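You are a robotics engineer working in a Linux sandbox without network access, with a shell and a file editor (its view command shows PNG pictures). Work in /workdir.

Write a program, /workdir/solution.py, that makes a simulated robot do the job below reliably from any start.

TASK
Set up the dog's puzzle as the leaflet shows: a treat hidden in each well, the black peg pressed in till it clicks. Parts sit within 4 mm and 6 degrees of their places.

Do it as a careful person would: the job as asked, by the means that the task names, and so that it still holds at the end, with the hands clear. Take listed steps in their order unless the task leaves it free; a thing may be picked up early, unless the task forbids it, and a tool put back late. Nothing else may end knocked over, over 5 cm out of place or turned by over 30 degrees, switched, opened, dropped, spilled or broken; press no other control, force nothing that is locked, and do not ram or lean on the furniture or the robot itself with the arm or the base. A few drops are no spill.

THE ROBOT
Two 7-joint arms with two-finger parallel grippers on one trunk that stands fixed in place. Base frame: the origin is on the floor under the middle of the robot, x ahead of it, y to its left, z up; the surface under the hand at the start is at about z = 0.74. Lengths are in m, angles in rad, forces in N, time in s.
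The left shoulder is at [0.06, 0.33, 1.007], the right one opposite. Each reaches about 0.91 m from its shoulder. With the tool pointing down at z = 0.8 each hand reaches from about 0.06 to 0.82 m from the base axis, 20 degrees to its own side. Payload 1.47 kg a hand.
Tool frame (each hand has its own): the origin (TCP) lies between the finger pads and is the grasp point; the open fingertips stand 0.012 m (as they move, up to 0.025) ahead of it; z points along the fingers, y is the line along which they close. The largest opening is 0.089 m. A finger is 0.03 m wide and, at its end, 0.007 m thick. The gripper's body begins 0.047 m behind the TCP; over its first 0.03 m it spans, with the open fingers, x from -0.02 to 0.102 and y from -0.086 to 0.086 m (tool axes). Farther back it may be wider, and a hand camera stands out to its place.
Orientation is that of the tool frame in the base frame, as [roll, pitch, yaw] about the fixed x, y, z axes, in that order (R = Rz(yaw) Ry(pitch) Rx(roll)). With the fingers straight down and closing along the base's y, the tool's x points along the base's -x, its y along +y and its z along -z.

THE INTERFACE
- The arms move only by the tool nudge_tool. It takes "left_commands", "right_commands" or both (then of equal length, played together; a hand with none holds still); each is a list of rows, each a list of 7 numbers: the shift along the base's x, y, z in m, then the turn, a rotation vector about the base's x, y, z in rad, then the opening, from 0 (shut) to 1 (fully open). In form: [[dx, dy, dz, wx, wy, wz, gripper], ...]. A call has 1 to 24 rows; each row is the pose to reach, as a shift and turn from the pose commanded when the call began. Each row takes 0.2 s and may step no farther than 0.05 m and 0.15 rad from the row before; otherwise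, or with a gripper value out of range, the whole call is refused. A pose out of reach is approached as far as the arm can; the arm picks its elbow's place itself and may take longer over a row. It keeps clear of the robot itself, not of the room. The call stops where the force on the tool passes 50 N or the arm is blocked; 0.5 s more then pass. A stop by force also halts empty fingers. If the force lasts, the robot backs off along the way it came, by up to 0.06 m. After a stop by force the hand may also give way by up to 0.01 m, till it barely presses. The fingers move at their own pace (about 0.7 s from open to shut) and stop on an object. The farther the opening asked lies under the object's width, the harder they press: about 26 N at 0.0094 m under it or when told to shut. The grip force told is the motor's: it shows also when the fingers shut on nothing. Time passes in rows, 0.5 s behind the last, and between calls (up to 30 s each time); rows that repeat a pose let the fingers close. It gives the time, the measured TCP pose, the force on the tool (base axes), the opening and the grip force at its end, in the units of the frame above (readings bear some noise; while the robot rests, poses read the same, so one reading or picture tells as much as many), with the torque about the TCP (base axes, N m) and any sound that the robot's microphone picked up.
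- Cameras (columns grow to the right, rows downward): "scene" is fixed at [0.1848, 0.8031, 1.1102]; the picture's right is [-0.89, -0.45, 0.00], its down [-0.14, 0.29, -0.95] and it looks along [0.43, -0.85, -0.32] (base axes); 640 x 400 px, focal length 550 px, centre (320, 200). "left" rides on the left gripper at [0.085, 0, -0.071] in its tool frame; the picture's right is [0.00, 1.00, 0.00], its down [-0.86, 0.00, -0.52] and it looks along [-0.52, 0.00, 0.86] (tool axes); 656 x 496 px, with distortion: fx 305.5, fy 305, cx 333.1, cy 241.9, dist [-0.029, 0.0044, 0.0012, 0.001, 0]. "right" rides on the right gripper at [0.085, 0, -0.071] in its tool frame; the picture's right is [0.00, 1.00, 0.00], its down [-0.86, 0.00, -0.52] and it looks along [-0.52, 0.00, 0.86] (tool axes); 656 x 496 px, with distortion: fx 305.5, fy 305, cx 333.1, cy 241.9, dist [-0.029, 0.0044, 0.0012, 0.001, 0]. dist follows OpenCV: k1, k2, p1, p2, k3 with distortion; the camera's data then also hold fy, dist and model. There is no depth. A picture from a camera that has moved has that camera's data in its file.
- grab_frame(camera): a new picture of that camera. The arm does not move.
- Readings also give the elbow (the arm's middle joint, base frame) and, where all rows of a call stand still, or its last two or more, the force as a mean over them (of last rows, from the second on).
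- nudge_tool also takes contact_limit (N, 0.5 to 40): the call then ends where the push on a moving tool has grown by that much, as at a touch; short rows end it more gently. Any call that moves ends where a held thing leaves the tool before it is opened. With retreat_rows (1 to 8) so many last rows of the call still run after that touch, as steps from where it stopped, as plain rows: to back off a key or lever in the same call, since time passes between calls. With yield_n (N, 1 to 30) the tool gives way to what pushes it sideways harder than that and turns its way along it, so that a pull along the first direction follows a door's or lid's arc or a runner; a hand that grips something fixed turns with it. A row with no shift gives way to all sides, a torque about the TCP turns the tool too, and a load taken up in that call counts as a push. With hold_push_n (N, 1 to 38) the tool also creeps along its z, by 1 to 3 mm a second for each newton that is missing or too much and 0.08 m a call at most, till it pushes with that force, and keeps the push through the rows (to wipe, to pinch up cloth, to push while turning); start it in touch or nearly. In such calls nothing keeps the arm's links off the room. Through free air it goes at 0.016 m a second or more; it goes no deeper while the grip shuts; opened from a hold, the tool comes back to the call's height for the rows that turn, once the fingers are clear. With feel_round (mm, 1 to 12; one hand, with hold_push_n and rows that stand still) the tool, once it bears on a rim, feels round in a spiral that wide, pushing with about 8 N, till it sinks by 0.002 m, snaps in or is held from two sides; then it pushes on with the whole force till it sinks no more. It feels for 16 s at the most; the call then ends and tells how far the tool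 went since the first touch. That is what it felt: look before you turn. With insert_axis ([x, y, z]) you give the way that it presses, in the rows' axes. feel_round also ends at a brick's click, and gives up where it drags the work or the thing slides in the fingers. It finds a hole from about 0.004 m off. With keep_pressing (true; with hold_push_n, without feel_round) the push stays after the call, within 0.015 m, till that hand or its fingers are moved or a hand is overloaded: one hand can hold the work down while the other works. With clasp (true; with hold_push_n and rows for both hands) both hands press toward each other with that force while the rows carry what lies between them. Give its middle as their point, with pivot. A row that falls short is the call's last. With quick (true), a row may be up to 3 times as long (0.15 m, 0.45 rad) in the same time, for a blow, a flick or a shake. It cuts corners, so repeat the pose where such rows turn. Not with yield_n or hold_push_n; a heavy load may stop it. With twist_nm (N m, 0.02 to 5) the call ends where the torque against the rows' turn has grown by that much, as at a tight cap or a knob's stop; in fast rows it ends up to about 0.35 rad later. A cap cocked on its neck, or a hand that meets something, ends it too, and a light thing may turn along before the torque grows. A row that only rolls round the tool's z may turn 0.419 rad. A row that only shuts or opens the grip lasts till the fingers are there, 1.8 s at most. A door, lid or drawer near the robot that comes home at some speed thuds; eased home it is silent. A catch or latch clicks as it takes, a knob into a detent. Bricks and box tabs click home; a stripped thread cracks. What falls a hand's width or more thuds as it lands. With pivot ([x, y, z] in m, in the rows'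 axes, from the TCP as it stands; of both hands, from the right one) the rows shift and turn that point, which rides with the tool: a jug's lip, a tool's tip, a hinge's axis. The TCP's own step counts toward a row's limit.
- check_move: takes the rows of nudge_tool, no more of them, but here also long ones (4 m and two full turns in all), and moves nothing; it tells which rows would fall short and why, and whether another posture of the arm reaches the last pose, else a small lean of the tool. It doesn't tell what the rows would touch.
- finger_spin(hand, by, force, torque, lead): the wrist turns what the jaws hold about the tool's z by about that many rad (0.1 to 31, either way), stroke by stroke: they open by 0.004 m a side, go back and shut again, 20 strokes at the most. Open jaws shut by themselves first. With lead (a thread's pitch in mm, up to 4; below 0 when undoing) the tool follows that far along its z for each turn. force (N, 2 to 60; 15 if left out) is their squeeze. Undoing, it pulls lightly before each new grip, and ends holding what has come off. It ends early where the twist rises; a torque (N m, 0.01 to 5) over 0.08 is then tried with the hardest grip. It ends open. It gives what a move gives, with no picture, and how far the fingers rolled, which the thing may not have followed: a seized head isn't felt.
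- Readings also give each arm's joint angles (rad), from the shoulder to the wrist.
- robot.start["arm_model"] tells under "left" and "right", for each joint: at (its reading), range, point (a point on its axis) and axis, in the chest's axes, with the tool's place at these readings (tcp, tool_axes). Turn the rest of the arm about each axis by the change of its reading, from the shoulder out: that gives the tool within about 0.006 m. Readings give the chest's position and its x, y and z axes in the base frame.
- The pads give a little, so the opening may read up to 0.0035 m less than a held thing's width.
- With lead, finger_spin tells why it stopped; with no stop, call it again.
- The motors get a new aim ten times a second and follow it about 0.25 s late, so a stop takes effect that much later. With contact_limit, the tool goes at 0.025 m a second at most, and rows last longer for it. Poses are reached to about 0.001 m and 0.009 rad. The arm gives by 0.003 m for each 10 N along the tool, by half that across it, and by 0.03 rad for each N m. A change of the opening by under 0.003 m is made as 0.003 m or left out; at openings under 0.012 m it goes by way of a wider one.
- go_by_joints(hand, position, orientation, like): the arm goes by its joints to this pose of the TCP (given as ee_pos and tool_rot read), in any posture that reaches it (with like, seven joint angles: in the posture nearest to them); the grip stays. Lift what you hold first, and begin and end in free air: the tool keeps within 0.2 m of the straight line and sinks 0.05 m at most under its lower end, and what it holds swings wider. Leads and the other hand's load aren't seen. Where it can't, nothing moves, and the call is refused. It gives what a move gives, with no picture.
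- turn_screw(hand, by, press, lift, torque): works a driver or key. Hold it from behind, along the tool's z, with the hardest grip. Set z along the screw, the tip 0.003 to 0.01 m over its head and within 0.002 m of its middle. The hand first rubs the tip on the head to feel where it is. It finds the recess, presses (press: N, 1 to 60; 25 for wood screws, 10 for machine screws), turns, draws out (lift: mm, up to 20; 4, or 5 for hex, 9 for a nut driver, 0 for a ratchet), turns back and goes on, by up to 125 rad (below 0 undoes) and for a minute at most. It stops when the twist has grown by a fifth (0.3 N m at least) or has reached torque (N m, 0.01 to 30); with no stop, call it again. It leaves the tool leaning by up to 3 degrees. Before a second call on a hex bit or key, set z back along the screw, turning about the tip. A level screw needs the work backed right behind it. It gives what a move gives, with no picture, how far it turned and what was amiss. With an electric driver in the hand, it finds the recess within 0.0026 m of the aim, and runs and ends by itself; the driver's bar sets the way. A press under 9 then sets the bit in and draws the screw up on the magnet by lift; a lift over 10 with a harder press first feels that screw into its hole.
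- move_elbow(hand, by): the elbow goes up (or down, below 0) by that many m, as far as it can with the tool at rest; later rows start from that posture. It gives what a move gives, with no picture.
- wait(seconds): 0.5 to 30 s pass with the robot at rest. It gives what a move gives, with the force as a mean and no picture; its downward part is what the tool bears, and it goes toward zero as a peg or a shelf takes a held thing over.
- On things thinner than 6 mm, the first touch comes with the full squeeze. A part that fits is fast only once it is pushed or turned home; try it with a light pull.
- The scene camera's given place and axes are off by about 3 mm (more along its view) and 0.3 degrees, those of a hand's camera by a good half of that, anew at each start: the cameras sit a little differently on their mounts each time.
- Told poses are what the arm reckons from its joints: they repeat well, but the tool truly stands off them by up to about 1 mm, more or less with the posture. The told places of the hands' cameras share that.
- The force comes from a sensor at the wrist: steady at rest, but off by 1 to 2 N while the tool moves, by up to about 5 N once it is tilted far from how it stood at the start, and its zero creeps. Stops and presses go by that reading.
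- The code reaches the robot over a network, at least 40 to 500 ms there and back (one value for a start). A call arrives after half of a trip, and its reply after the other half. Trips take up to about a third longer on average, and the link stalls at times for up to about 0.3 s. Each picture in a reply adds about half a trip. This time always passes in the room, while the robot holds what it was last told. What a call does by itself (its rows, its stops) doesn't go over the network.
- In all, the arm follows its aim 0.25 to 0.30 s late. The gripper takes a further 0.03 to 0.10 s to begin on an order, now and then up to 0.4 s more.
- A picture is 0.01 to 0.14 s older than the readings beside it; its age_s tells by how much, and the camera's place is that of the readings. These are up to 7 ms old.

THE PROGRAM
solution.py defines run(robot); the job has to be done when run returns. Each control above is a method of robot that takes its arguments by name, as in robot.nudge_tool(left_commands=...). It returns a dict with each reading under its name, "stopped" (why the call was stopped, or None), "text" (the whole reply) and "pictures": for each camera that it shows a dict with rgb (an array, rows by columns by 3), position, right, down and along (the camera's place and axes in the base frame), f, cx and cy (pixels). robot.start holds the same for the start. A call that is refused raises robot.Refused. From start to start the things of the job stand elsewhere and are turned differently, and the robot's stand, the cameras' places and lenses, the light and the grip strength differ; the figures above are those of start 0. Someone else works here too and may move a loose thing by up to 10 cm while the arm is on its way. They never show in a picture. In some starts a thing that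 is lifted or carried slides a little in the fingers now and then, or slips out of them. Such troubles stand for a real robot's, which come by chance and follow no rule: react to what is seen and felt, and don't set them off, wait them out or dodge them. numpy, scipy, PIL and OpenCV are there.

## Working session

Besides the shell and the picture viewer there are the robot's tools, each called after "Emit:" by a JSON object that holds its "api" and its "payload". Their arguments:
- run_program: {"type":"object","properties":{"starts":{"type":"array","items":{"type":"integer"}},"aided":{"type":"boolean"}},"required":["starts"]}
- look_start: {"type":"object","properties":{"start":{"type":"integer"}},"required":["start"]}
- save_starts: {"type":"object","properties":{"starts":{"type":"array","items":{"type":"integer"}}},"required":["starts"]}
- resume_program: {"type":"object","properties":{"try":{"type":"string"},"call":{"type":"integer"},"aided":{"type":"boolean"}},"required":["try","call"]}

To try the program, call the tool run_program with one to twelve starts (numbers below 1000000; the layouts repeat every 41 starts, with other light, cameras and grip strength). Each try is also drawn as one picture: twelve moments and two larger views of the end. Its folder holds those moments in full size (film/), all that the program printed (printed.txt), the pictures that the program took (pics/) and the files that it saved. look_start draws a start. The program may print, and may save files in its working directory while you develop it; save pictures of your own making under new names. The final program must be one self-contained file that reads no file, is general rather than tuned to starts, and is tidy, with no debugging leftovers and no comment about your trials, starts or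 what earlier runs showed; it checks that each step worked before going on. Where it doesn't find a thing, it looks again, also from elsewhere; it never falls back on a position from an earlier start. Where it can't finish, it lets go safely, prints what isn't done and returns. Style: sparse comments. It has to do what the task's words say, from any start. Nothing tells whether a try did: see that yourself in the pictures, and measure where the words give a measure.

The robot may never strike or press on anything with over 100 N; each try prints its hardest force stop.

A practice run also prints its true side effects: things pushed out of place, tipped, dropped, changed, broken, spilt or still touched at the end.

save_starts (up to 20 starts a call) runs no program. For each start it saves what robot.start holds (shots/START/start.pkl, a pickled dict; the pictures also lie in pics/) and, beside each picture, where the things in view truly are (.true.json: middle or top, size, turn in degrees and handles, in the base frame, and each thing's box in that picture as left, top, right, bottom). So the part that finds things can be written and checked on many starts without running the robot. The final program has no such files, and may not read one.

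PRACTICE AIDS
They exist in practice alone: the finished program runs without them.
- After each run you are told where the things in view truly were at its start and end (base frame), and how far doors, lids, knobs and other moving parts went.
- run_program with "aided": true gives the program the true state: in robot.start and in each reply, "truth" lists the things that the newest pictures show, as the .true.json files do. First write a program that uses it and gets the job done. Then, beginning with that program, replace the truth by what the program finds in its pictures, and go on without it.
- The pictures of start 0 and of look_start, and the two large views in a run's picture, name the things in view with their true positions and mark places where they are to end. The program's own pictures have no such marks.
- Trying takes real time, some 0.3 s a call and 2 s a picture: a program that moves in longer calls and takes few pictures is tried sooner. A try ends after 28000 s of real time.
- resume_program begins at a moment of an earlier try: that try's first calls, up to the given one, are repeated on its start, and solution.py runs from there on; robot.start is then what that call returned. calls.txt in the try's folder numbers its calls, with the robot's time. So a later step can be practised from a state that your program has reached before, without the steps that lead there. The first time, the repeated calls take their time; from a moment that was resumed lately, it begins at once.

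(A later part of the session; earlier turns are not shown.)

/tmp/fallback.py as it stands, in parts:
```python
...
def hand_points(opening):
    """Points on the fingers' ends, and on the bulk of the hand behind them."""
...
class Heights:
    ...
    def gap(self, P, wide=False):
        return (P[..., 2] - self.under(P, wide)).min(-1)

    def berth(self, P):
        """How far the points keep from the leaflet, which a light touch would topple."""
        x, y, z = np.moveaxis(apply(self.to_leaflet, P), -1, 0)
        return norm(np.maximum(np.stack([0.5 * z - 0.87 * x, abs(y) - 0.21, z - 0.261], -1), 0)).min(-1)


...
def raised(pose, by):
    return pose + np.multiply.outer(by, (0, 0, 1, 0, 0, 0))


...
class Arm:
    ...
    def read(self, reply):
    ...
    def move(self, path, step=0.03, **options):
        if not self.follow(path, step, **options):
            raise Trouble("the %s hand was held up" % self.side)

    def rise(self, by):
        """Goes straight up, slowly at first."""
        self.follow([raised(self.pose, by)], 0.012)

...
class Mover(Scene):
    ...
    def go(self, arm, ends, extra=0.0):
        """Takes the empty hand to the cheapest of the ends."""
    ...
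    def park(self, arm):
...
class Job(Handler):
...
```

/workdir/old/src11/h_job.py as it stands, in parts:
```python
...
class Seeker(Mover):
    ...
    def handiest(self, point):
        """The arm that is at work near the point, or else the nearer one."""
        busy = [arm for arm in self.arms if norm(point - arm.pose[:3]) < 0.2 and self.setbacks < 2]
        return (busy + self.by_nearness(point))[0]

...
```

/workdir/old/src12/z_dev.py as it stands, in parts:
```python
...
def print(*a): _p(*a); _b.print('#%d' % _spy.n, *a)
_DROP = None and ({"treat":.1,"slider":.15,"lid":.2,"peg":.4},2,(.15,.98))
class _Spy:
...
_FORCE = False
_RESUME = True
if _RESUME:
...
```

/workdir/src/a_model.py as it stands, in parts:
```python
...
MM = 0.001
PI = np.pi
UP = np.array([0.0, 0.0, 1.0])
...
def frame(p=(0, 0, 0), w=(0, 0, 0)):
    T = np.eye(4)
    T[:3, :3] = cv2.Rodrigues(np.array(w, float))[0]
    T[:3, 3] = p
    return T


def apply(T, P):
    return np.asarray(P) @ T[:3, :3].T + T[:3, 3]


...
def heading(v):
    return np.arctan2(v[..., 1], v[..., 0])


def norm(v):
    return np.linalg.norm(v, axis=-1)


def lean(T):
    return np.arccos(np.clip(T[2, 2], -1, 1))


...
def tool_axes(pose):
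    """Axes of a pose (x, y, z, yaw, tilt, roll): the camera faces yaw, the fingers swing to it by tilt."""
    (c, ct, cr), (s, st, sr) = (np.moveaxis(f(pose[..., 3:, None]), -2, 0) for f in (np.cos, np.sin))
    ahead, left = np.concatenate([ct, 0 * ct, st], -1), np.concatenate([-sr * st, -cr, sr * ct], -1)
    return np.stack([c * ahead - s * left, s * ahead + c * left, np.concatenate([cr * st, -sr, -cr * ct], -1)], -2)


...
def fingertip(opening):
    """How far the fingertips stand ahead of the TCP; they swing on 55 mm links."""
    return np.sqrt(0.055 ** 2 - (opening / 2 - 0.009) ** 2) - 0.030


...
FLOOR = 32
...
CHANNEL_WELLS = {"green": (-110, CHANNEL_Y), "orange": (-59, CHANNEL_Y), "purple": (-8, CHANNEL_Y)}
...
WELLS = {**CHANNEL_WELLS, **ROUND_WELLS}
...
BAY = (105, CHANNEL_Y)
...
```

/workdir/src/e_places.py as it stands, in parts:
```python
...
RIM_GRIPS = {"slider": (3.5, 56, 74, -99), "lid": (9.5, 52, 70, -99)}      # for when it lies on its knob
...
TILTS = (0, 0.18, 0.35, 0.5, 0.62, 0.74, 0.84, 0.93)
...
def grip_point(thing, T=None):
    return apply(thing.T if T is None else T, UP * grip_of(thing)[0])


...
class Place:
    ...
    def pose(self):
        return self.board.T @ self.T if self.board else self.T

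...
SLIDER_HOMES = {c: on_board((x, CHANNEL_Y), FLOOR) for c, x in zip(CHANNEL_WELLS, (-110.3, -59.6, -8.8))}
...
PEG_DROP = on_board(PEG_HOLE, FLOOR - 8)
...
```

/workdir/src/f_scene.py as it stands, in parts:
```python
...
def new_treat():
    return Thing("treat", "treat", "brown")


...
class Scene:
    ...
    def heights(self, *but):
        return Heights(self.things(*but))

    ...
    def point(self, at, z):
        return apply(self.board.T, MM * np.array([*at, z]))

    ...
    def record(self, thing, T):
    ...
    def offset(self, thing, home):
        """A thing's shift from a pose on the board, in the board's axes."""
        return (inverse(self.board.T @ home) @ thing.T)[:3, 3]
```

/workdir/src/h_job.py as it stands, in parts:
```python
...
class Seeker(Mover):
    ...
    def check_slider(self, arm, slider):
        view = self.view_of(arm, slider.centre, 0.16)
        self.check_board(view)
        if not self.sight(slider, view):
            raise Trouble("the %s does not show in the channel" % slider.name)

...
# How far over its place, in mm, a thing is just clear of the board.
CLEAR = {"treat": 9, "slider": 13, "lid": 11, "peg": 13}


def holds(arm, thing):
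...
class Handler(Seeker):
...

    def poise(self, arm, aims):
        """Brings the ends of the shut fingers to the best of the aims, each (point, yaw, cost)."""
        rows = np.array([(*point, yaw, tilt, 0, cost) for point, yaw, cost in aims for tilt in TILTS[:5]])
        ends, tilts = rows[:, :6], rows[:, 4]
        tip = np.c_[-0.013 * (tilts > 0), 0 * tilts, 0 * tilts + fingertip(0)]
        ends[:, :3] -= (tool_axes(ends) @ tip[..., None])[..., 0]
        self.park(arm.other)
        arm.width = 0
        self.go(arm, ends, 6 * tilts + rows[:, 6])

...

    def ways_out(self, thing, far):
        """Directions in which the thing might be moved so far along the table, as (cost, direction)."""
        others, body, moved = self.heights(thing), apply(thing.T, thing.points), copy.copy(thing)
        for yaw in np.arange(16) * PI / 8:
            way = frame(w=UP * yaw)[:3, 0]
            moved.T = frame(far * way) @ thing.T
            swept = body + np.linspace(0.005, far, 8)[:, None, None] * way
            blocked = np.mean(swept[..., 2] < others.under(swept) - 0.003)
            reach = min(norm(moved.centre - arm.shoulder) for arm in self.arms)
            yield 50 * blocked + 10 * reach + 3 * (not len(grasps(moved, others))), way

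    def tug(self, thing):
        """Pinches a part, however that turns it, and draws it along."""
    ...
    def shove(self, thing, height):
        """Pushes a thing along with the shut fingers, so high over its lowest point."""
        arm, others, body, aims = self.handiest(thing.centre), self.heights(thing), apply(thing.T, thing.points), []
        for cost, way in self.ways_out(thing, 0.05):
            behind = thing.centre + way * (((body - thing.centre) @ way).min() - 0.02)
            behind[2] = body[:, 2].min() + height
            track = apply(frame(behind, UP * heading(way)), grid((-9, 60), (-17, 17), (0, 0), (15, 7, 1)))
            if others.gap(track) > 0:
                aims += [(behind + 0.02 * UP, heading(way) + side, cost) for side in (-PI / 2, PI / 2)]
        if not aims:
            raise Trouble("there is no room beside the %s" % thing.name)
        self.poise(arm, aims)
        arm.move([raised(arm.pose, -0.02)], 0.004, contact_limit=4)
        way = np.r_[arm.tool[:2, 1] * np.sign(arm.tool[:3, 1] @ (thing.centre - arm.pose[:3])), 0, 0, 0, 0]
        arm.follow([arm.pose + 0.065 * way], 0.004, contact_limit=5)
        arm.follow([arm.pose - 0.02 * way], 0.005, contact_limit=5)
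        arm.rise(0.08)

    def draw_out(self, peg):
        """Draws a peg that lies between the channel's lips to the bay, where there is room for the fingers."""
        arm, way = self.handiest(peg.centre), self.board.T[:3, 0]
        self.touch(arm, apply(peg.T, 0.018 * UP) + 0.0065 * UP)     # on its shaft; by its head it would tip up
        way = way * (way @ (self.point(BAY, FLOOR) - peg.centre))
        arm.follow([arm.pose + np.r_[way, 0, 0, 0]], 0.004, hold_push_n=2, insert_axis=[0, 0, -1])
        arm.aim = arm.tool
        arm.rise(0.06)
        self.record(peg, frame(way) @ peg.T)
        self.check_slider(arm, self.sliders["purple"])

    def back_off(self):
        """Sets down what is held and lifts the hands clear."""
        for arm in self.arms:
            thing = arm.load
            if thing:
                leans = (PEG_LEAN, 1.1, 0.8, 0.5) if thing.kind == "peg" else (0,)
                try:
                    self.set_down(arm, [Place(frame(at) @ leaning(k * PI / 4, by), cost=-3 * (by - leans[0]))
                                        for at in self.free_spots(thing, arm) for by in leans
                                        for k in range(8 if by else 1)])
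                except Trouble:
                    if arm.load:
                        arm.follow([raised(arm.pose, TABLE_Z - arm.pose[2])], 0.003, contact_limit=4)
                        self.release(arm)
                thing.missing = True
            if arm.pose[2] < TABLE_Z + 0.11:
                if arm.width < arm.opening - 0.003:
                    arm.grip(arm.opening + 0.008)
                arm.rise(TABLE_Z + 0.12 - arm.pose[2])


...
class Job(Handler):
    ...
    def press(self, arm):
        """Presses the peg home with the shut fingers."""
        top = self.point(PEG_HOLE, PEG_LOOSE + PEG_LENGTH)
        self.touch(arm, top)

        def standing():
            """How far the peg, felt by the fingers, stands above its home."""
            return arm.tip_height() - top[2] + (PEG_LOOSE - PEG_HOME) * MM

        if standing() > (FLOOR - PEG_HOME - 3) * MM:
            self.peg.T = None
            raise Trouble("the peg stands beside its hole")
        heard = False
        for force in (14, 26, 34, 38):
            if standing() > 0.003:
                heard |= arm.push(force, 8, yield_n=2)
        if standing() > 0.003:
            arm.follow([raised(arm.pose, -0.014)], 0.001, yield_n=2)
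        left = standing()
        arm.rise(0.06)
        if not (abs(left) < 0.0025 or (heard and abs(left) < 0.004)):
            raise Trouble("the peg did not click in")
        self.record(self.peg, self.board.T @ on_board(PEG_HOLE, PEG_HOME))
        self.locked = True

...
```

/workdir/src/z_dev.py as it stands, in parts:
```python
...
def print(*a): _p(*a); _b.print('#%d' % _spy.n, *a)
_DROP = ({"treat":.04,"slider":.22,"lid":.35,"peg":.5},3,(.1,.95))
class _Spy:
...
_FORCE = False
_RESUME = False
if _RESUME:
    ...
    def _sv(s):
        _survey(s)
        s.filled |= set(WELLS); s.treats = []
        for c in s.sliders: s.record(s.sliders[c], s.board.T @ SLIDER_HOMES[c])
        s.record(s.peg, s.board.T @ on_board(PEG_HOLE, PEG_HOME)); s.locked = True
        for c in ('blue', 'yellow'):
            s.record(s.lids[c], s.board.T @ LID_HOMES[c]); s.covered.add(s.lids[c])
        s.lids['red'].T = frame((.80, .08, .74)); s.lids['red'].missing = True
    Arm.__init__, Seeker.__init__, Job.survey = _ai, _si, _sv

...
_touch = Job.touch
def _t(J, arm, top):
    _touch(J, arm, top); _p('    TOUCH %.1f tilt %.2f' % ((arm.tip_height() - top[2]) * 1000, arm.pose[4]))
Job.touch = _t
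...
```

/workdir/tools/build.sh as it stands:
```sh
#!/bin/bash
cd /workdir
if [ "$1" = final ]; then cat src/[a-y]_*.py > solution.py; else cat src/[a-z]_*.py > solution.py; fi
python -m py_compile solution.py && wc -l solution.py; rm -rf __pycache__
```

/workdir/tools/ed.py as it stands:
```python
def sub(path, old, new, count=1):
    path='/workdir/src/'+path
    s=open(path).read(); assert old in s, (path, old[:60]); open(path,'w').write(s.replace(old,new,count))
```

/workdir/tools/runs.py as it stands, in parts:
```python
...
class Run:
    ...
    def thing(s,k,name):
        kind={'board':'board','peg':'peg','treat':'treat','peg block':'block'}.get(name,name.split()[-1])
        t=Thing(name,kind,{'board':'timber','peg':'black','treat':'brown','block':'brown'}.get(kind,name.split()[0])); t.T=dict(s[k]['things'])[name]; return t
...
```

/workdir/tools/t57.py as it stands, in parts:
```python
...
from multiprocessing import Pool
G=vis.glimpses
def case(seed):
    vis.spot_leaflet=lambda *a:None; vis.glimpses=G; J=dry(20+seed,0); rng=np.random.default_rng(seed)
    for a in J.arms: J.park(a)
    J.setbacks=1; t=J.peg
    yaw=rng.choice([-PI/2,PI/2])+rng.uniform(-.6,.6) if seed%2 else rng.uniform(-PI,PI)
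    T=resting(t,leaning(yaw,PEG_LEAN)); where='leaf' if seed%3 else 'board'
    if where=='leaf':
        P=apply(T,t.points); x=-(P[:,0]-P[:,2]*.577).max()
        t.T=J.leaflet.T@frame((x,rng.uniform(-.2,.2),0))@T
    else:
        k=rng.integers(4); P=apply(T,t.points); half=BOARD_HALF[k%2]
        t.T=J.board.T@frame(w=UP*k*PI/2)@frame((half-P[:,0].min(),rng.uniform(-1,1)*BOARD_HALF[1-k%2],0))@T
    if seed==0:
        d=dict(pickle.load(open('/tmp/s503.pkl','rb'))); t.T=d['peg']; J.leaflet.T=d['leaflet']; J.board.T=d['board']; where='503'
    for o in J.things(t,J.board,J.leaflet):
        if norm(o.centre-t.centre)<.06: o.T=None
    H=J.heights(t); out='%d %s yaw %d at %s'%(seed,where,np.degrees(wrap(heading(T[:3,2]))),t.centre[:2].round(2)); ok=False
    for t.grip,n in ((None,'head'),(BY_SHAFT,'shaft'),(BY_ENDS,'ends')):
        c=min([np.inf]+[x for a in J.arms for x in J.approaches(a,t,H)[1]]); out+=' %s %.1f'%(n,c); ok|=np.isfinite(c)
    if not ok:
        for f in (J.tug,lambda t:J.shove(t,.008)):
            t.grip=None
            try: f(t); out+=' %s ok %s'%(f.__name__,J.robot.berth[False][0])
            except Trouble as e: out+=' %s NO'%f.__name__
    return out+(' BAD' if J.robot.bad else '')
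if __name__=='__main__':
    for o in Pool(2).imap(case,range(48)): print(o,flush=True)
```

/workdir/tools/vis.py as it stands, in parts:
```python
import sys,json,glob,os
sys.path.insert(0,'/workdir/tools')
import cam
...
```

```bash
cd /workdir/tools; cat > /tmp/e2.py <<'E'
import sys; sys.path.insert(0,'/workdir/tools')
from ed import sub
s=open('/workdir/src/h_job.py').read()
old=s[s.index('    def poise(self, arm, aims):'):s.index('    def ways_out(')]
new='''    def poise(self, arm, thing, aims):
        """Brings the ends of the shut fingers just over the best of the aims at a thing, each (point, yaw, cost)."""
        rows = np.array([(*point, yaw, tilt, 0, cost) for point, yaw, cost in aims for tilt in TILTS])
        ends, tilts = rows[:, :6], rows[:, 4]
        axes, tip = tool_axes(ends).swapaxes(1, 2), np.c_[-0.013 * (tilts > 0), 0 * tilts, 0 * tilts + fingertip(0)]
        ends[:, :3] -= (tip[:, None] @ axes)[:, 0]
        cramped = np.maximum(-self.heights(thing).gap(ends[:, None, :3] + hand_points(0)[0] @ axes), 0)
        self.park(arm.other)
        arm.width = 0
        self.go(arm, raised(ends, POISE), 6 * tilts + rows[:, 6] + cramped / MM)

    def touch(self, arm, thing, top):
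        self.poise(arm, thing, [(top, yaw, 0) for yaw in np.arange(12) * PI / 6])
        arm.follow([raised(arm.pose, -POISE - 0.013)], 0.003, contact_limit=3)

    def dislodge(self, thing):
        """Gets a thing that is hemmed in to where there is room for the fingers, by one means or another."""
        thing.grip, thing.missing = None, True
        if thing is self.peg and lean(thing.T) > 2.8:       # it stands on its head and has to be toppled
            self.shove(thing, 0.04)
        elif thing is self.peg and thing in self.riding and abs(self.offset(thing, PEG_DROP)[1]) < 0.025:
            self.draw_out(thing)
        elif thing is self.peg and self.setbacks % 3:
            self.roll_out(thing)
        elif thing.kind in RIM_GRIPS and self.setbacks % 2:
            self.tug(thing)
        elif self.setbacks:
            self.shove(thing, 0.008)

'''
sub('h_job.py',old,new)
sub('h_job.py','''CLEAR = {"treat": 9, "slider": 13, "lid": 11, "peg": 13}
''','''CLEAR = {"treat": 9, "slider": 13, "lid": 11, "peg": 13}
POISE = 0.018       # how high over a thing the fingers begin to feel for it
''')
sub('h_job.py','''(behind + 0.02 * UP, heading(way) + side, cost)''','''(behind, heading(way) + side, cost)''')
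sub('h_job.py','''        self.poise(arm, aims)
        arm.move([raised(arm.pose, -0.02)], 0.004, contact_limit=4)
''','''        self.poise(arm, thing, aims)
        arm.move([raised(arm.pose, -POISE)], 0.004, contact_limit=4)
''')
s=open('/workdir/src/h_job.py').read()
old=s[s.index('    def draw_out(self, peg):'):s.index('    def back_off(')]
new='''    def drag(self, arm, thing, top, way):
        """Draws the shut fingers along, bearing lightly on a thing."""
        self.touch(arm, thing, top)
        arm.follow([arm.pose + np.r_[way, 0, 0, 0]], 0.004, hold_push_n=2, insert_axis=[0, 0, -1])
        arm.aim = arm.tool
        arm.rise(0.06)

    def roll_out(self, peg):
        """Rolls the peg by its head away from what it lies against."""
        way = min(self.ways_out(peg, 0.035), key=lambda pair: pair[0])[1]
        self.drag(self.handiest(peg.centre), peg, grip_point(peg) + 0.012 * UP - 0.003 * way, 0.035 * way)

    def draw_out(self, peg):
        """Draws a peg that lies between the channel's lips to the bay, by its shaft; by its head it would tip up."""
        arm, way = self.handiest(peg.centre), self.board.T[:3, 0]
        way = way * (way @ (self.point(BAY, FLOOR) - peg.centre))
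        self.drag(arm, peg, apply(peg.T, 0.018 * UP) + 0.0065 * UP, way)
        self.record(peg, frame(way) @ peg.T)
        self.check_slider(arm, self.sliders["purple"])

'''
sub('h_job.py',old,new)
sub('h_job.py','''        self.touch(arm, top)

        def standing''','''        self.touch(arm, self.peg, top)

        def standing''')
sub('h_job.py','''        self.touch(arm, top)
        lid.missing''','''        self.touch(arm, lid, top)
        lid.missing''')
sub('z_dev.py','''def _t(J, arm, top):
    _touch(J, arm, top);''','''def _t(J, arm, thing, top):
    _touch(J, arm, thing, top);''')
E
python /tmp/e2.py; python - <<'E'
s=open('t57.py').read()
s=s.replace("for f in (J.tug,lambda t:J.shove(t,.008)):","for f in (J.roll_out,):").replace("out+=' %s ok %s'%(f.__name__,J.robot.berth[False][0])","out+=' %s ok %s %s'%(f.__name__,J.robot.berth[False][0],J.handiest(t.centre).pose[3:5].round(2))")
s=s.replace("G=vis.glimpses","""G=vis.glimpses
follow=Arm.follow
def soft(a,path,step=.03,**o):
    if o.get('contact_limit')==3: path=[raised(a.pose,-.019)]
    return follow(a,path,step,**o)
Arm.follow=soft""").replace("range(48)","range(32)")
open('t57.py','w').write(s)
E
time python t57.py | grep -v "ends [0-9]\|head [0-9]\|shaft [0-9]"
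```

```text
0 503 yaw 49 at [ 0.82 -0.24] head inf shaft inf ends inf roll_out ok 9 [1.05 0.5 ]
1 leaf yaw -59 at [ 0.82 -0.18] head inf shaft inf ends inf roll_out ok 0 [1.05 0.74]
2 leaf yaw -85 at [ 0.85 -0.13] head inf shaft inf ends inf roll_out ok 10 [-0.52  0.93]
3 board yaw 71 at [ 0.5 -0.2] head inf shaft inf ends inf roll_out ok 264 [ 2.09 -0.  ]
5 leaf yaw 111 at [ 0.84 -0.09] head inf shaft inf ends inf roll_out ok 21 [-0.52  0.93]
7 leaf yaw 117 at [0.83 0.1 ] head inf shaft inf ends inf roll_out ok 5 [-1.05  0.62]
8 leaf yaw -62 at [0.82 0.1 ] head inf shaft inf ends inf roll_out ok 0 [-1.05  0.74]
11 leaf yaw -90 at [0.85 0.01] head inf shaft inf ends inf roll_out ok 9 [-0.    0.84]
13 leaf yaw 114 at [0.83 0.08] head inf shaft inf ends inf roll_out ok 5 [-1.05  0.74]
14 leaf yaw 119 at [ 0.85 -0.11] head inf shaft inf ends inf roll_out ok 8 [1.05 0.74]
17 leaf yaw 66 at [ 0.85 -0.05] head inf shaft inf ends inf roll_out ok 0 [1.05 0.93] BAD
19 leaf yaw 119 at [ 0.83 -0.13] head inf shaft inf ends inf roll_out ok 6 [1.05 0.62]
20 leaf yaw -79 at [ 0.82 -0.05] head inf shaft inf ends inf roll_out ok 11 [-0.52  0.93]
21 board yaw -82 at [0.5  0.01] head inf shaft inf ends inf roll_out ok 310 [-2.62  0.18]
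22 leaf yaw -48 at [ 0.84 -0.21] head inf shaft inf ends inf roll_out ok 0 [1.05 0.84]
23 leaf yaw -80 at [ 0.86 -0.19] head inf shaft inf ends inf roll_out ok 11 [-0.52  0.93]
24 board yaw -61 at [ 0.42 -0.23] head inf shaft inf ends inf roll_out ok 395 [2.09 0.  ]
25 leaf yaw 55 at [ 0.85 -0.16] head inf shaft inf ends inf roll_out ok 0 [1.05 0.84]
28 leaf yaw 126 at [0.85 0.12] head inf shaft inf ends inf roll_out ok 21 [-0.52  0.62]
29 leaf yaw 90 at [ 0.85 -0.03] head inf shaft inf ends inf roll_out ok 9 [-0.    0.84]
31 leaf yaw 60 at [0.82 0.05] head inf shaft inf ends inf roll_out ok 0 [-1.05  0.93]
real	1m44.275s
user	1m50.166s
sys	0m0.968s
```

```bash
cd /workdir/tools; cat > /tmp/e3.py <<'E'
import sys; sys.path.insert(0,'/workdir/tools')
from ed import sub
sub('h_job.py','''        cramped = np.maximum(-self.heights(thing).gap(ends[:, None, :3] + hand_points(0)[0] @ axes), 0)
        self.park(arm.other)
        arm.width = 0
        self.go(arm, raised(ends, POISE), 6 * tilts + rows[:, 6] + cramped / MM)
''','''        others, (tips, bulk) = self.heights(thing), (ends[:, None, :3] + points @ axes for points in hand_points(0))
        room = np.minimum(others.gap(tips), others.gap(bulk, True) - 0.009)
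        self.park(arm.other)
        arm.width = 0
        self.go(arm, raised(ends, POISE), 6 * tilts + rows[:, 6] - np.minimum(room, 0) / MM)
''')
E
python /tmp/e3.py; sed -i 's/range(32)/[0,1,2,3,5,7,8,11,13,14,17,19,20,21,22,23,25,31]/' t57.py; time python t57.py | grep -v "ends [0-9]\|head [0-9]\|shaft [0-9]"
```

```text
0 503 yaw 49 at [ 0.82 -0.24] head inf shaft inf ends inf roll_out ok 9 [1.05 0.5 ]
1 leaf yaw -59 at [ 0.82 -0.18] head inf shaft inf ends inf roll_out ok 0 [1.05 0.74]
2 leaf yaw -85 at [ 0.85 -0.13] head inf shaft inf ends inf roll_out ok 10 [-0.52  0.93]
3 board yaw 71 at [ 0.5 -0.2] head inf shaft inf ends inf roll_out ok 264 [ 2.09 -0.  ]
5 leaf yaw 111 at [ 0.84 -0.09] head inf shaft inf ends inf roll_out ok 21 [-0.52  0.93]
7 leaf yaw 117 at [0.83 0.1 ] head inf shaft inf ends inf roll_out ok 5 [-1.05  0.62]
8 leaf yaw -62 at [0.82 0.1 ] head inf shaft inf ends inf roll_out ok 0 [-1.05  0.74]
11 leaf yaw -90 at [0.85 0.01] head inf shaft inf ends inf roll_out ok 9 [-0.    0.84]
13 leaf yaw 114 at [0.83 0.08] head inf shaft inf ends inf roll_out ok 5 [-1.05  0.74]
14 leaf yaw 119 at [ 0.85 -0.11] head inf shaft inf ends inf roll_out ok 8 [1.05 0.74]
17 leaf yaw 66 at [ 0.85 -0.05] head inf shaft inf ends inf roll_out ok 10 [-0.    0.84]
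19 leaf yaw 119 at [ 0.83 -0.13] head inf shaft inf ends inf roll_out ok 6 [1.05 0.62]
20 leaf yaw -79 at [ 0.82 -0.05] head inf shaft inf ends inf roll_out ok 11 [-0.52  0.93]
21 board yaw -82 at [0.5  0.01] head inf shaft inf ends inf roll_out ok 310 [-2.62  0.18]
22 leaf yaw -48 at [ 0.84 -0.21] head inf shaft inf ends inf roll_out ok 11 [-0.52  0.93]
23 leaf yaw -80 at [ 0.86 -0.19] head inf shaft inf ends inf roll_out ok 11 [-0.52  0.93]
25 leaf yaw 55 at [ 0.85 -0.16] head inf shaft inf ends inf roll_out ok 11 [-0.52  0.93]
31 leaf yaw 60 at [0.82 0.05] head inf shaft inf ends inf roll_out ok 11 [0.52 0.93]
real	1m24.123s
user	1m14.633s
sys	0m0.781s
```

```bash
cd /workdir/tools; sed -i "s/            t.grip=None$/            t.grip=None; J.robot.state.update(left_opening=0.,right_opening=0.)/; s/\[0,1,2,3,5,7,8,11,13,14,17,19,20,21,22,23,25,31\]/[0,1,7,8,13,19]/" t57.py; python t57.py
cd ..; python - <<'E'
s=open('src/z_dev.py').read()
old=s[s.index("        s.filled |= set(WELLS); s.treats = []"):s.index("    Arm.__init__, Seeker.__init__, Job.survey")]
new='''        if norm(s.board.T[:2, 3] - (.573, -.019)) < .01:
            s.filled.add('green'); s.treats.append(new_treat()); s.treats[-1].T = frame((.5, 0, .82)); s.treats[-1].missing = True
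            Job.undone = lambda s: [st for st in _undone(s) if 'channel' in st[0] or 'green' in st[0]]
        else:
            s.filled |= set(CHANNEL_WELLS)
            for c in s.sliders: s.record(s.sliders[c], s.board.T @ SLIDER_HOMES[c])
            s.peg.T = frame((.62, -.27, .8)) if s.board.T[0, 3] < .55 else frame((.51, -.38, .8)); s.peg.missing = True
            Job.undone = lambda s: [st for st in _undone(s) if 'peg' in st[0]]
    _undone = Job.undone
    Job.inspect = lambda s: None
'''
s=s.replace(old,new).replace("_RESUME = False","_RESUME = True").replace("_DROP = ({","_DROP = None and ({")
open('src/z_dev.py','w').write(s)
E
tools/build.sh; grep -n "^18[0-3] \|^17[6-9] " runs/037_start503/calls.txt runs/037_start507/calls.txt;  grep -n "^5[0-3] " runs/037_start510/calls.txt
```

```text
0 503 yaw 49 at [ 0.82 -0.24] head inf shaft inf ends inf roll_out ok 25 [1.05 0.5 ]
1 leaf yaw -59 at [ 0.82 -0.18] head inf shaft inf ends inf roll_out ok 10 [1.05 0.74]
7 leaf yaw 117 at [0.83 0.1 ] head inf shaft inf ends inf roll_out ok 21 [-1.05  0.62]
8 leaf yaw -62 at [0.82 0.1 ] head inf shaft inf ends inf roll_out ok 10 [-1.05  0.74]
13 leaf yaw 114 at [0.83 0.08] head inf shaft inf ends inf roll_out ok 21 [-1.05  0.74]
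19 leaf yaw 119 at [ 0.83 -0.13] head inf shaft inf ends inf roll_out ok 22 [1.05 0.62]
2073 solution.py
runs/037_start503/calls.txt:176:176 420.2 s nudge_tool
runs/037_start503/calls.txt:177:177 421.6 s nudge_tool
runs/037_start503/calls.txt:178:178 423.1 s nudge_tool
runs/037_start503/calls.txt:179:179 425.9 s nudge_tool
runs/037_start503/calls.txt:180:180 427.7 s go_by_joints
runs/037_start503/calls.txt:181:181 428.2 s grab_frame
runs/037_start503/calls.txt:182:182 434.4 s nudge_tool
runs/037_start503/calls.txt:183:183 434.9 s grab_frame
runs/037_start507/calls.txt:176:176 336.0 s grab_frame
runs/037_start507/calls.txt:177:177 339.3 s nudge_tool
runs/037_start507/calls.txt:178:178 340.3 s nudge_tool
runs/037_start507/calls.txt:179:179 341.7 s nudge_tool
runs/037_start507/calls.txt:180:180 342.7 s nudge_tool
runs/037_start507/calls.txt:181:181 343.9 s nudge_tool
runs/037_start507/calls.txt:182:182 345.9 s nudge_tool
runs/037_start507/calls.txt:183:183 346.0 s grab_frame
50:50 98.2 s nudge_tool
51:51 99.2 s nudge_tool
52:52 100.5 s nudge_tool
53:53 103.6 s nudge_tool
```

Emit:
{"api": "resume_program", "payload": {"try": "037_start510", "call": 52, "aided": true}}

```text
start 510: the program ran to its end; ended at 445 s after 157 calls; force stops 0; side effects: none; picture: runs/038_start510/film.png
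truly, at the start (base frame, m): puzzle board middle [0.573, -0.019, 0.763], turned 21.0 degrees; dog treat middle [0.686, 0.279, 0.752], turned -113.0 degrees; dog treat middle [0.679, 0.235, 0.752], turned -106.0 degrees; dog treat middle [0.673, 0.19, 0.752], turned -99.0 degrees; dog treat middle [0.731, 0.273, 0.752], turned -92.0 degrees; dog treat middle [0.725, 0.228, 0.752], turned -85.0 degrees; dog treat middle [0.718, 0.183, 0.752], turned -78.0 degrees; blue lid middle [0.528, 0.232, 0.759], turned 64.0 degrees; red lid middle [0.893, 0.313, 0.759], turned -158.0 degrees; yellow lid middle [0.743, 0.383, 0.759], turned 121.0 degrees; orange slider middle [0.809, -0.251, 0.757], turned -70.0 degrees; purple slider middle [0.624, -0.33, 0.757], turned 5.0 degrees; green slider middle [0.603, -0.485, 0.757], turned -123.0 degrees; locking peg middle [0.703, -0.208, 0.75], turned 44.0 degrees; treat dish middle [0.702, 0.231, 0.746], turned -98.0 degrees; peg block middle [0.707, -0.323, 0.749], turned -90.0 degrees
truly, at the end (base frame, m): puzzle board middle [0.573, -0.019, 0.763], turned 21.0 degrees; dog treat middle [0.686, 0.279, 0.752], turned -113.0 degrees; dog treat middle [0.501, 0.002, 0.755], turned -165.0 degrees; dog treat middle [0.455, -0.015, 0.755], turned -162.0 degrees; dog treat middle [0.731, 0.273, 0.752], turned -92.0 degrees; dog treat middle [0.725, 0.228, 0.752], turned -85.0 degrees; dog treat middle [0.546, 0.015, 0.755], turned 132.0 degrees; blue lid middle [0.528, 0.232, 0.759], turned 64.0 degrees; red lid middle [0.893, 0.313, 0.759], turned -158.0 degrees; yellow lid middle [0.743, 0.383, 0.759], turned 121.0 degrees; orange slider middle [0.809, -0.251, 0.757], turned -70.0 degrees; purple slider middle [0.624,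 -0.33, 0.757], turned 5.0 degrees; green slider middle [0.454, -0.016, 0.789], turned -159.0 degrees; locking peg middle [0.703, -0.208, 0.75], turned 44.0 degrees
#64 Trying again: there is no way to bring the treat
#154 The puzzle is set up.
#154 real 707 cpu 80
```

Emit:
{"api": "resume_program", "payload": {"try": "037_start503", "call": 178, "aided": true}}

```text
start 503: the program ran to its end; ended at 1010 s after 217 calls; force stops 0; side effects: none; picture: runs/039_start503/film.png
truly, at the start (base frame, m): puzzle board middle [0.496, -0.056, 0.763], turned -135.0 degrees; dog treat middle [0.547, 0.275, 0.752], turned -73.0 degrees; dog treat middle [0.57, 0.236, 0.752], turned -66.0 degrees; dog treat middle [0.594, 0.198, 0.752], turned -59.0 degrees; dog treat middle [0.586, 0.299, 0.752], turned -52.0 degrees; dog treat middle [0.609, 0.26, 0.752], turned -45.0 degrees; dog treat middle [0.633, 0.222, 0.752], turned -38.0 degrees; blue lid middle [0.752, 0.253, 0.759], turned -105.0 degrees; red lid middle [0.775, 0.381, 0.759], turned 78.0 degrees; yellow lid middle [0.746, 0.098, 0.759], turned 3.0 degrees; orange slider middle [0.53, -0.492, 0.757], turned -25.0 degrees; purple slider middle [0.454, -0.331, 0.757], turned -156.0 degrees; green slider middle [0.831, -0.347, 0.757], turned 112.0 degrees; locking peg middle [0.728, -0.128, 0.75], turned 24.0 degrees; treat dish middle [0.59, 0.248, 0.746], turned -58.0 degrees; peg block middle [0.707, -0.323, 0.749], turned -90.0 degrees
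truly, at the end (base frame, m): puzzle board middle [0.496, -0.056, 0.763], turned -135.0 degrees; dog treat middle [0.547, 0.275, 0.752], turned -73.0 degrees; dog treat middle [0.586, 0.299, 0.752], turned -52.0 degrees; dog treat middle [0.609, 0.26, 0.752], turned -45.0 degrees; blue lid middle [0.752, 0.253, 0.759], turned -105.0 degrees; red lid middle [0.775, 0.381, 0.759], turned 78.0 degrees; yellow lid middle [0.746, 0.098, 0.759], turned 3.0 degrees; orange slider middle [0.57, -0.045, 0.789], turned 45.0 degrees; purple slider middle [0.534, -0.081, 0.789], turned -136.0 degrees; green slider middle [0.606, -0.01, 0.789], turned -135.0 degrees; locking peg middle [0.508, -0.108, 0.773], turned -147.0 degrees; treat dish middle [0.59, 0.248, 0.746], turned -58.0 degrees; peg block middle [0.707, -0.323, 0.749], turned -90.0 degrees
#65 Trying again: there is no way to bring the peg
#94 Trying again: the right hand found no way
#122 Trying again: the right hand found no way
#130 Trying again: there is no room beside the peg
#142 Trying again: there is no way to bring the peg
#155 Trying again: there is no way to bring the peg
#169 Trying again: there is no way to bring the peg
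#214 The puzzle is set up.
#214 real 960 cpu 141
```

```bash
cd /workdir; cut -c1-220 runs/038_start510/log.txt | awk '/survey 0/{p=1} p' | grep -v "track_board\|LOOK\|view_of" | head -60; echo ======; cut -c1-220 runs/039_start503/log.txt | awk '/survey 0/{p=1} p' | grep -v "track_board\|LOOK\|view_of\|plan None\|stages" | head -120
```

```text
    survey 0.00 board [572.95 -18.46 763.01] yaw 20.8 lean 0.0 | err [-0.05  0.54  0.01] yaw 21.0 tilt 0
      0.00 leaflet [866.93  45.28 870.5 ] yaw -2.7 lean 0.0
      0.91 peg block [ 708.11 -322.97  748.33] yaw 0.3 lean 0.0 | err [ 1.11  0.03 -0.67] yaw -90.0 tilt 0
      0.97 green slider [ 604.44 -484.71  756.63] yaw 57.1 lean 0.0 | err [ 1.44  0.29 -0.37] yaw -123.0 tilt 0
      0.93 orange slider [ 809.18 -250.44  756.69] yaw 109.9 lean 0.0 | err [ 0.18  0.56 -0.31] yaw -70.0 tilt 0
      0.97 purple slider [ 624.53 -330.62  756.6 ] yaw 5.1 lean 0.0 | err [ 0.53 -0.62 -0.4 ] yaw 5.0 tilt 0
      0.97 blue lid [528.85 232.71 759.14] yaw 1.0 lean 0.0 | err [0.85 0.71 0.14] yaw 64.0 tilt 0
      0.94 yellow lid [745.15 384.33 759.02] yaw -4.5 lean 0.0 | err [2.15 1.33 0.02] yaw 121.0 tilt 0
      0.96 red lid [895.24 312.79 758.95] yaw -5.1 lean 0.0 | err [ 2.24 -0.21 -0.05] yaw -158.0 tilt 0
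      0.90 peg [ 704.31 -207.11  749.58] yaw -60.1 lean 82.5 | err [ 1.31  0.89 -0.42] yaw 44.0 tilt 83
      0.92 treat [681.14 233.32 751.93] yaw 74.8 lean 0.0 | err [ 2.14 -1.68 -0.07] yaw -106.0 tilt 0
      0.90 treat [685.91 276.02 751.92] yaw -25.0 lean 0.0 | err [-0.09 -2.98 -0.08] yaw -113.0 tilt 0
      0.63 treat [725.59 228.69 751.95] yaw 1.0 lean 0.0 | err [ 0.59  0.69 -0.05] yaw -85.0 tilt 0
      0.63 treat [732.36 273.21 751.92] yaw -3.1 lean 0.0 | err [ 1.36  0.21 -0.08] yaw -92.0 tilt 0
    holds_treat False orange <0.03>
    holds_treat False purple <0.06>
    holds_treat False red <0.05>
    holds_treat False yellow <0.06>
    note_stray <0.64> ['treat [457.83 -19.18 770.73] yaw 20.8 lean 0.0 | err [-0.17  0.82 -0.27] yaw -70.0 tilt 90']
    count_treats ['green'] 5
    plan None treat cost inf None
    stages [0.92 1.11 1.24 1.28 1.43 1.47]
    plan None treat cost inf None
Trying again: there is no way to bring the treat
    holds_treat False orange <0.09>
    holds_treat False red <0.12>
    holds_treat False purple <0.09>
    holds_treat False yellow <0.08>
#78 t270 r swing_to<park {'hand': 'right'} [ 359.7 -460.2  999.7] F [0.3, -0.2, -0.4] op 88.8/0  [-0.42 -0.51  0.    2.42  0.01  1.23  1.08]
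    note_stray <0.60> ['treat [457.35 -19.05 771.09] yaw 57.3 lean 0.0 | err [-0.65  0.95  0.09] yaw -70.0 tilt 90']
    count_treats ['green'] 5
    plan None treat cost inf None
    stages [0.95 1.18 1.22 1.26 1.42 1.53]
    plan right treat cost 2.11 [ 0.46 -0.02  0.8   1.78  0.    0.  ]
#86 t314 r take<bring  [457.2 -15.3 850. ] F [0.4, -0.5, -0.4] op 26.8/0  [-0.04  0.36  0.75  2.05 -0.32  0.84 -0.88]
    sight True [0.67] treat [459.85 -19.22 771.03] yaw 69.3 lean 0.0 | err [1.85 0.78 0.03] yaw -70.0 tilt 90
#88 t316 r take<bring  [459.1 -14.9 820.9] F [0.5, -0.6, -0.1] op 26.8/0  [-0.    0.43  0.71  2.05 -0.39  0.8  -0.87]
#89 t318 r take<bring {'contact_limit': 4} [459.4 -15.3 799.3] F [0.5, -0.3, 0.2] op 26.8/0  [-0.    0.48  0.7   2.06 -0.45  0.76 -0.83]
#90 t320 r grip<take  [459.4 -15.4 799.5] F [0.5, -0.5, 0.2] op 19.2/24  [-0.    0.48  0.7   2.06 -0.45  0.76 -0.83]
#91 t322 r bring<fill {'contact_limit': 8} [459.2 -15.6 829.8] F [0.3, -0.4, -0.3] op 19.2/24  [-0.04  0.41  0.74  2.05 -0.39  0.82 -0.88]
#92 t326 r hover<set_down  [ 600.2 -206.2  807. ] F [0.1, -0.5, -0.3] op 19.2/24  [-0.24  0.55  0.52  1.87 -0.36  0.82 -0.93]
    sight_load (0.98) grip [-3.77  0.   23.98] axis [-0. -0. -1.] treat [ 599.64 -210.    778.53] yaw 79.8 lean 0.4 | err [-0.36  1.   -0.47] yaw 161.0 tilt 89
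#94 t328 r set_down<bring  [ 600.8 -206.3  784. ] F [0.4, -0.4, -0.2] op 19.2/24  [-0.22  0.59  0.5   1.87 -0.38  0.78 -0.92]
#95 t330 r set_down<bring {'contact_limit': 4} [ 601.  -206.4  776.4] F [-0.3, -0.6, 2.1] op 19.2/24  [-0.22  0.61  0.49  1.87 -0.39  0.77 -0.91]
#96 t331 r grip<release  [ 601.  -206.3  775.6] F [0.3, -0.4, -0.1] op 25.6/0  [-0.22  0.61  0.49  1.87 -0.39  0.77 -0.91]
#97 t333 r rise<release  [ 601.3 -206.5  835.6] F [0.4, -0.8, -0.8] op 25.6/0  [-0.25  0.5   0.54  1.84 -0.32  0.89 -0.96]
    plan right treat cost 0.89 [ 0.6  -0.21  0.77  1.39  0.    0.  ]
#98 t335 r take<bring  [ 600.  -210.4  821.7] F [0.4, -0.5, -0.1] op 25.6/0  [-0.27  0.52  0.55  1.87 -0.36  0.85 -0.93]
    sight True [0.50] treat [ 600.5  -210.98  747.68] yaw 93.7 lean 0.2 | err [ 0.5   0.02 -0.32] yaw 174.0 tilt 90
#100 t337 r take<bring  [ 601.6 -208.   798.6] F [0.2, -0.7, -0.4] op 25.6/0  [-0.27  0.57  0.56  1.87 -0.41  0.81 -1.05]
#101 t339 r take<bring {'contact_limit': 4} [ 600.7 -208.3  776.5] F [0.2, -0.3, -0.4] op 25.6/0  [-0.27  0.62  0.54  1.87 -0.43  0.77 -1.05]
#102 t340 r grip<take  [ 600.6 -208.6  776.1] F [0.2, -0.6, -0.4] op 14.4/7  [-0.27  0.62  0.54  1.87 -0.43  0.77 -1.05]
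#103 t342 r bring<fill {'contact_limit': 8} [ 600.6 -208.8  806.3] F [0.2, -0.3, -0.6] op 14.4/7  [-0.29  0.56  0.57  1.87 -0.39  0.83 -1.07]
#104 t345 r hover<set_down  [549.6  21.5 838.4] F [0.3, -0.7, 0.0] op 14.4/6  [ 0.1   0.69  0.66  1.6  -0.47  1.02 -1.04]
    sight_load (0.48) grip [ 0.01  0.   19.76] axis [ 0.01 -0.   -1.  ] treat [549.49  21.56 814.14] yaw 21.5 lean 0.2 | err [-3.51  7.56  3.14] yaw -108.0 tilt 90
#106 t347 r set_down<bring  [549.   20.7 816.1] F [0.1, -0.4, -0.3] op 14.4/7  [ 0.11  0.72  0.64  1.62 -0.49  0.97 -1.03]
#107 t349 r set_down<bring {'contact_limit': 4} [549.6  20.5 807.4] F [0.2, -0.4, -0.4] op 14.4/7  [ 0.12  0.73  0.63  1.62 -0.5   0.96 -1.03]
#108 t350 r grip<release  [549.6  20.5 807.5] F [0.3, -0.3, -0.4] op 21.2/0  [ 0.12  0.73  0.63  1.62 -0.5   0.96 -1.03]
#109 t352 r rise<release  [549.6  20.7 867.4] F [0.4, -0.6, -0.3] op 21.2/0  [ 0.1   0.65  0.68  1.58 -0.44  1.07 -1.06]
    holds_treat True purple <0.55>
======
    survey 0.00 board [495.54 -55.47 763.06] yaw -135.5 lean 0.0 | err [-0.46  0.53  0.06] yaw -135.0 tilt 0
      0.00 leaflet [915.01 -47.81 870.5 ] yaw 1.3 lean 0.0
      0.91 peg block [ 706.67 -324.16  748.13] yaw 0.9 lean 0.0 | err [-0.33 -1.16 -0.87] yaw -90.0 tilt 0
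      0.96 blue lid [751.45 253.9  759.14] yaw -4.1 lean 0.0 | err [-0.55  0.9   0.14] yaw -105.0 tilt 0
      0.97 yellow lid [745.38  98.38 759.1 ] yaw -2.2 lean 0.0 | err [-0.62  0.38  0.1 ] yaw 3.0 tilt 0
      0.94 red lid [774.23 381.6  758.98] yaw -4.0 lean 0.0 | err [-0.77  0.6  -0.02] yaw 78.0 tilt 0
      0.65 peg [ 823.26 -242.95  749.7 ] yaw 82.1 lean 82.5 | err [ 0.26 -0.95 -0.3 ] yaw -38.0 tilt 82
      0.90 treat [586.47 297.87 751.87] yaw 38.1 lean 0.0 | err [ 0.47 -1.13 -0.13] yaw -52.0 tilt 0
      0.90 treat [546.78 274.09 751.88] yaw 19.2 lean 0.0 | err [-0.22 -0.91 -0.12] yaw -73.0 tilt 0
      0.89 treat [610.   259.35 751.89] yaw 41.3 lean 0.0 | err [ 1.   -0.65 -0.11] yaw -45.0 tilt 0
    examine False [0.00] None
    examine False [0.00] None
    examine True [0.46] peg [ 826.35 -242.03  773.06] yaw -142.3 lean 142.4 | err [ 3.35 -0.03 23.06] yaw -38.0 tilt 82
Trying again: there is no way to bring the peg
    examine False [0.40] None
    examine False [0.00] None
    examine False [0.00] None
    examine True [0.42] peg [ 826.36 -242.86  777.33] yaw -58.2 lean 141.6 | err [ 3.36 -0.86 27.33] yaw -38.0 tilt 82
Trying again: the right hand found no way
    examine False [0.43] None
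    examine False [0.09] None
    examine False [0.00] None
    examine True [0.43] peg [ 826.32 -242.9   774.89] yaw -140.6 lean 140.3 | err [ 3.32 -0.9  24.89] yaw -38.0 tilt 82
Trying again: the right hand found no way
    examine True [0.44] peg [ 826.3  -242.82  774.59] yaw -145.6 lean 140.0 | err [ 3.3  -0.82 24.59] yaw -38.0 tilt 82
Trying again: there is no room beside the peg
    examine True [0.55] peg [ 822.29 -242.25  746.22] yaw 83.7 lean 82.5 | err [-0.71 -0.25 -3.78] yaw -38.0 tilt 82
#139 t802 r poise<touch  [ 826.8 -223.3  806.3] F [0.7, 0.5, -0.8] op 0.0/23  
#140 t804 r touch<drag {'contact_limit': 3} [ 827.  -223.3  792.5] F [0.7, 0.5, 0.0] op 0.0/23 {'stopped': 'stopped in row 7 (right hand): the force on the tool changed by as much as was asked'} [-0.13  1.22  0.4   0.82 
    TOUCH 3.3 tilt 0.50
#141 t807 r drag<roll_out {'hold_push_n': 2, 'insert_axis': [0, 0, -1]} [ 791.7 -223.4  787.1] F [0.6, 0.4, -0.6] op 0.0/23  
#142 t809 r rise<drag  [ 791.8 -222.9  848.1] F [0.5, 0.6, -0.7] op 0.0/23  
Trying again: there is no way to bring the peg
#143 t811 r rise<back_off  [ 791.6 -223.   860.3] F [0.6, 0.4, -0.4] op 0.0/23  
    examine True [0.47] peg [ 812.17 -241.65  745.62] yaw 89.9 lean 82.5 | err [-0.83 -0.65 -4.38] yaw -172.0 tilt 82
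#152 t840 r poise<touch  [ 816.8 -218.9  805.1] F [0.7, 0.4, -0.6] op 0.0/22  
#153 t842 r touch<drag {'contact_limit': 3} [ 817.4 -218.8  791.9] F [0.7, 0.6, 0.0] op 0.0/23 {'stopped': 'stopped in row 7 (right hand): the force on the tool changed by as much as was asked'} [-0.05  1.25  0.34  0.68 
    TOUCH 3.8 tilt 0.35
#154 t845 r drag<roll_out {'hold_push_n': 2, 'insert_axis': [0, 0, -1]} [ 782.  -219.2  787.3] F [0.9, 0.0, -0.7] op 0.0/23  
#155 t848 r rise<drag  [ 782.7 -218.9  846.7] F [0.8, 0.3, -0.7] op 0.0/23  
Trying again: there is no way to bring the peg
#156 t849 r rise<back_off  [ 782.6 -218.2  859.7] F [0.9, 0.4, -1.0] op 0.0/22  
    examine True [0.47] peg [ 801.88 -242.12  745.27] yaw 93.6 lean 82.5 | err [-0.12 -0.12 -4.73] yaw -177.0 tilt 83
#165 t877 r poise<shove  [ 802.  -195.3  788.3] F [0.9, 0.8, -0.9] op 0.0/21  
#166 t880 r shove<dislodge {'contact_limit': 4} [ 802.  -195.2  770.6] F [0.5, 0.7, -0.9] op 0.0/21  
#167 t884 r shove<dislodge {'contact_limit': 5} [ 802.2 -259.8  770.8] F [0.5, 0.9, -0.7] op 0.0/21  
#168 t886 r shove<dislodge {'contact_limit': 5} [ 802.3 -239.4  770.5] F [0.5, 0.7, -1.0] op 0.0/20  
#169 t889 r rise<shove  [ 802.1 -239.6  850. ] F [0.7, 0.5, -1.1] op 0.0/20  
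Trying again: there is no way to bring the peg
    examine True [0.71] peg [ 798.78 -298.74  748.6 ] yaw 85.9 lean 82.5 | err [-0.22 -0.74 -1.4 ] yaw 175.0 tilt 83
    plan right peg cost 8.59 [ 0.8  -0.28  0.77  1.48  0.   -0.14]
#178 t925 r take<bring  [ 797.8 -279.7  820.1] F [0.7, 0.9, -0.3] op 37.6/0  
    sight True [0.67] peg [ 798.84 -299.52  748.34] yaw 85.9 lean 82.5 | err [-0.16 -1.52 -1.66] yaw 175.0 tilt 83
#180 t928 r take<bring  [ 797.2 -281.   792.3] F [0.6, 0.3, -0.8] op 37.6/0  
#181 t930 r take<bring {'contact_limit': 4} [ 797.7 -280.7  769.9] F [0.7, 0.5, -0.7] op 37.6/0  
#182 t932 r grip<take  [ 797.7 -280.7  770. ] F [0.9, 0.6, -0.7] op 23.6/28  
#183 t935 r bring<lock {'contact_limit': 8} [ 797.5 -280.1  799.7] F [0.8, 0.8, -1.1] op 23.6/29  
    sight_load (0.43) grip [ 0.25 -0.15 18.16] axis [ 0.99  0.   -0.13] peg [ 798.51 -298.86  779.33] yaw 85.6 lean 82.8 | err [-0.49 -1.86 -0.67] yaw 175.0 tilt 82
#185 t939 r hover<set_down  [ 538.8 -293.1  850.8] F [0.7, 0.7, -0.9] op 23.6/28  
#186 t943 r hover<set_down  [ 548.6 -285.6  805.3] F [0.6, 0.6, -0.7] op 23.6/28  
    sight_load (0.47) grip [-0.28  0.04 17.6 ] axis [ 0.99  0.01 -0.13] peg [ 539.14 -269.05  785.25] yaw -12.2 lean 82.6 | err [-0.86  1.95 -0.75] yaw 30.0 tilt 82
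#188 t946 r set_down<bring  [ 549.  -286.7  777.5] F [0.8, 0.7, -0.8] op 23.6/28  
#189 t948 r set_down<bring {'contact_limit': 4} [ 549.3 -286.8  770.1] F [0.1, -0.7, 2.2] op 23.6/28  
#190 t950 r grip<release  [ 549.8 -286.6  769.1] F [0.9, 0.5, -0.8] op 31.2/0  
#191 t952 r rise<release  [ 550.1 -286.3  828.8] F [0.7, 0.7, -0.5] op 31.2/0  
    plan right peg cost 5.12 [ 0.55 -0.29  0.77  2.08  0.84  0.  ]
#192 t957 r take<bring  [ 551.3 -290.7  849.8] F [0.4, 0.5, -0.8] op 38.0/0  
#193 t961 r take<bring  [ 552.3 -293.   819.6] F [0.4, 0.0, -0.4] op 38.0/0  
    sight True [0.65] peg [ 539.1  -270.69  749.42] yaw -14.6 lean 82.5 | err [-0.9   1.31 -0.58] yaw 30.0 tilt 82
#195 t964 r take<bring  [ 553.3 -294.4  792.2] F [0.4, 0.8, -0.7] op 38.0/0  
#196 t966 r take<bring {'contact_limit': 4} [ 553.  -294.3  770.4] F [0.5, 0.7, -0.5] op 38.0/0  
#197 t968 r grip<take  [ 552.9 -294.3  770.4] F [0.7, 0.8, -0.8] op 24.0/28  
#198 t970 r bring<lock {'contact_limit': 8} [ 552.7 -294.2  800.6] F [0.7, 0.8, -0.9] op 24.0/28  
    sight_load (0.25) grip [-8.36  0.08 17.85] axis [-0.57  0.01 -0.82] peg [ 539.64 -271.12  780.01] yaw -14.3 lean 82.7 | err [-0.36 -0.12 -0.99] yaw 30.0 tilt 82
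#200 t976 r hover<set_down  [ 534.5 -209.8  879.1] F [0.2, 0.5, -1.2] op 24.0/28  
#201 t980 r hover<set_down  [ 515.3 -121.1  853.5] F [0.1, 0.7, -0.5] op 24.0/28  
    sight_load (0.24) grip [-7.73  0.09 17.98] axis [-0.57  0.01 -0.82] peg [ 506.96 -106.93  824.06] yaw 127.7 lean 0.4 | err [-1.04  0.07 -1.94] yaw -147.0 tilt 0
#203 t983 r set_down<bring  [ 515.9 -121.6  831.4] F [0.5, 0.4, -0.6] op 24.0/28  
#204 t986 r set_down<bring {'contact_limit': 4} [ 517.2 -122.   819.1] F [1.0, 0.5, -0.3] op 24.0/28  
#205 t988 r grip<release  [ 516.3 -121.8  818.9] F [0.5, 0.8, -0.5] op 31.2/0  
#206 t990 r rise<release  [ 516.4 -121.6  879.2] F [0.5, 0.6, -0.6] op 31.2/0  
    peg_in_hole True [0.87] peg [ 507.95 -107.02  782.85] yaw -135.6 lean 0.0 | err [-0.05 -0.02 -8.15] yaw -147.0 tilt 0
#209 t996 r poise<touch  [ 507.4 -107.6  851.2] F [0.5, 0.8, -0.7] op 0.0/22  
#210 t999 r touch<press {'contact_limit': 3} [ 507.5 -107.4  840.2] F [0.6, 0.5, -0.4] op 0.0/23 {'stopped': 'stopped in row 6 (right hand): the force on the tool changed by as much as was asked'} [ 0.2   0.27  0.27  2.1
    TOUCH 7.0 tilt 0.01
#211 t1002 r press<lock {'hold_push_n': 14, 'insert_axis': [0, 0, -1], 'yield_n': 2} [ 509.  -105.6  830.5] F [-1.6, 0.1, 13.1] op 0.0/23  
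#212 t1004 r press<lock {'hold_push_n': 26, 'insert_axis': [0, 0, -1], 'yield_n': 2} [ 509.  -106.2  822.7] F [-1.7, -0.1, 24.7] op 0.0/22 {'heard': 'snap'} [ 0.2   0.31  0.27  2.1  -0.12  0.74  1.06]
#213 t1007 r rise<press  [ 503.6 -108.8  866.7] F [0.7, 0.4, -0.8] op 0.0/22  
#214 t1010 r park<run  [ 360.1 -460.6  999.6] F [0.9, 0.6, -1.2] op 0.0/23  
The puzzle is set up.
real 960 cpu 141
```

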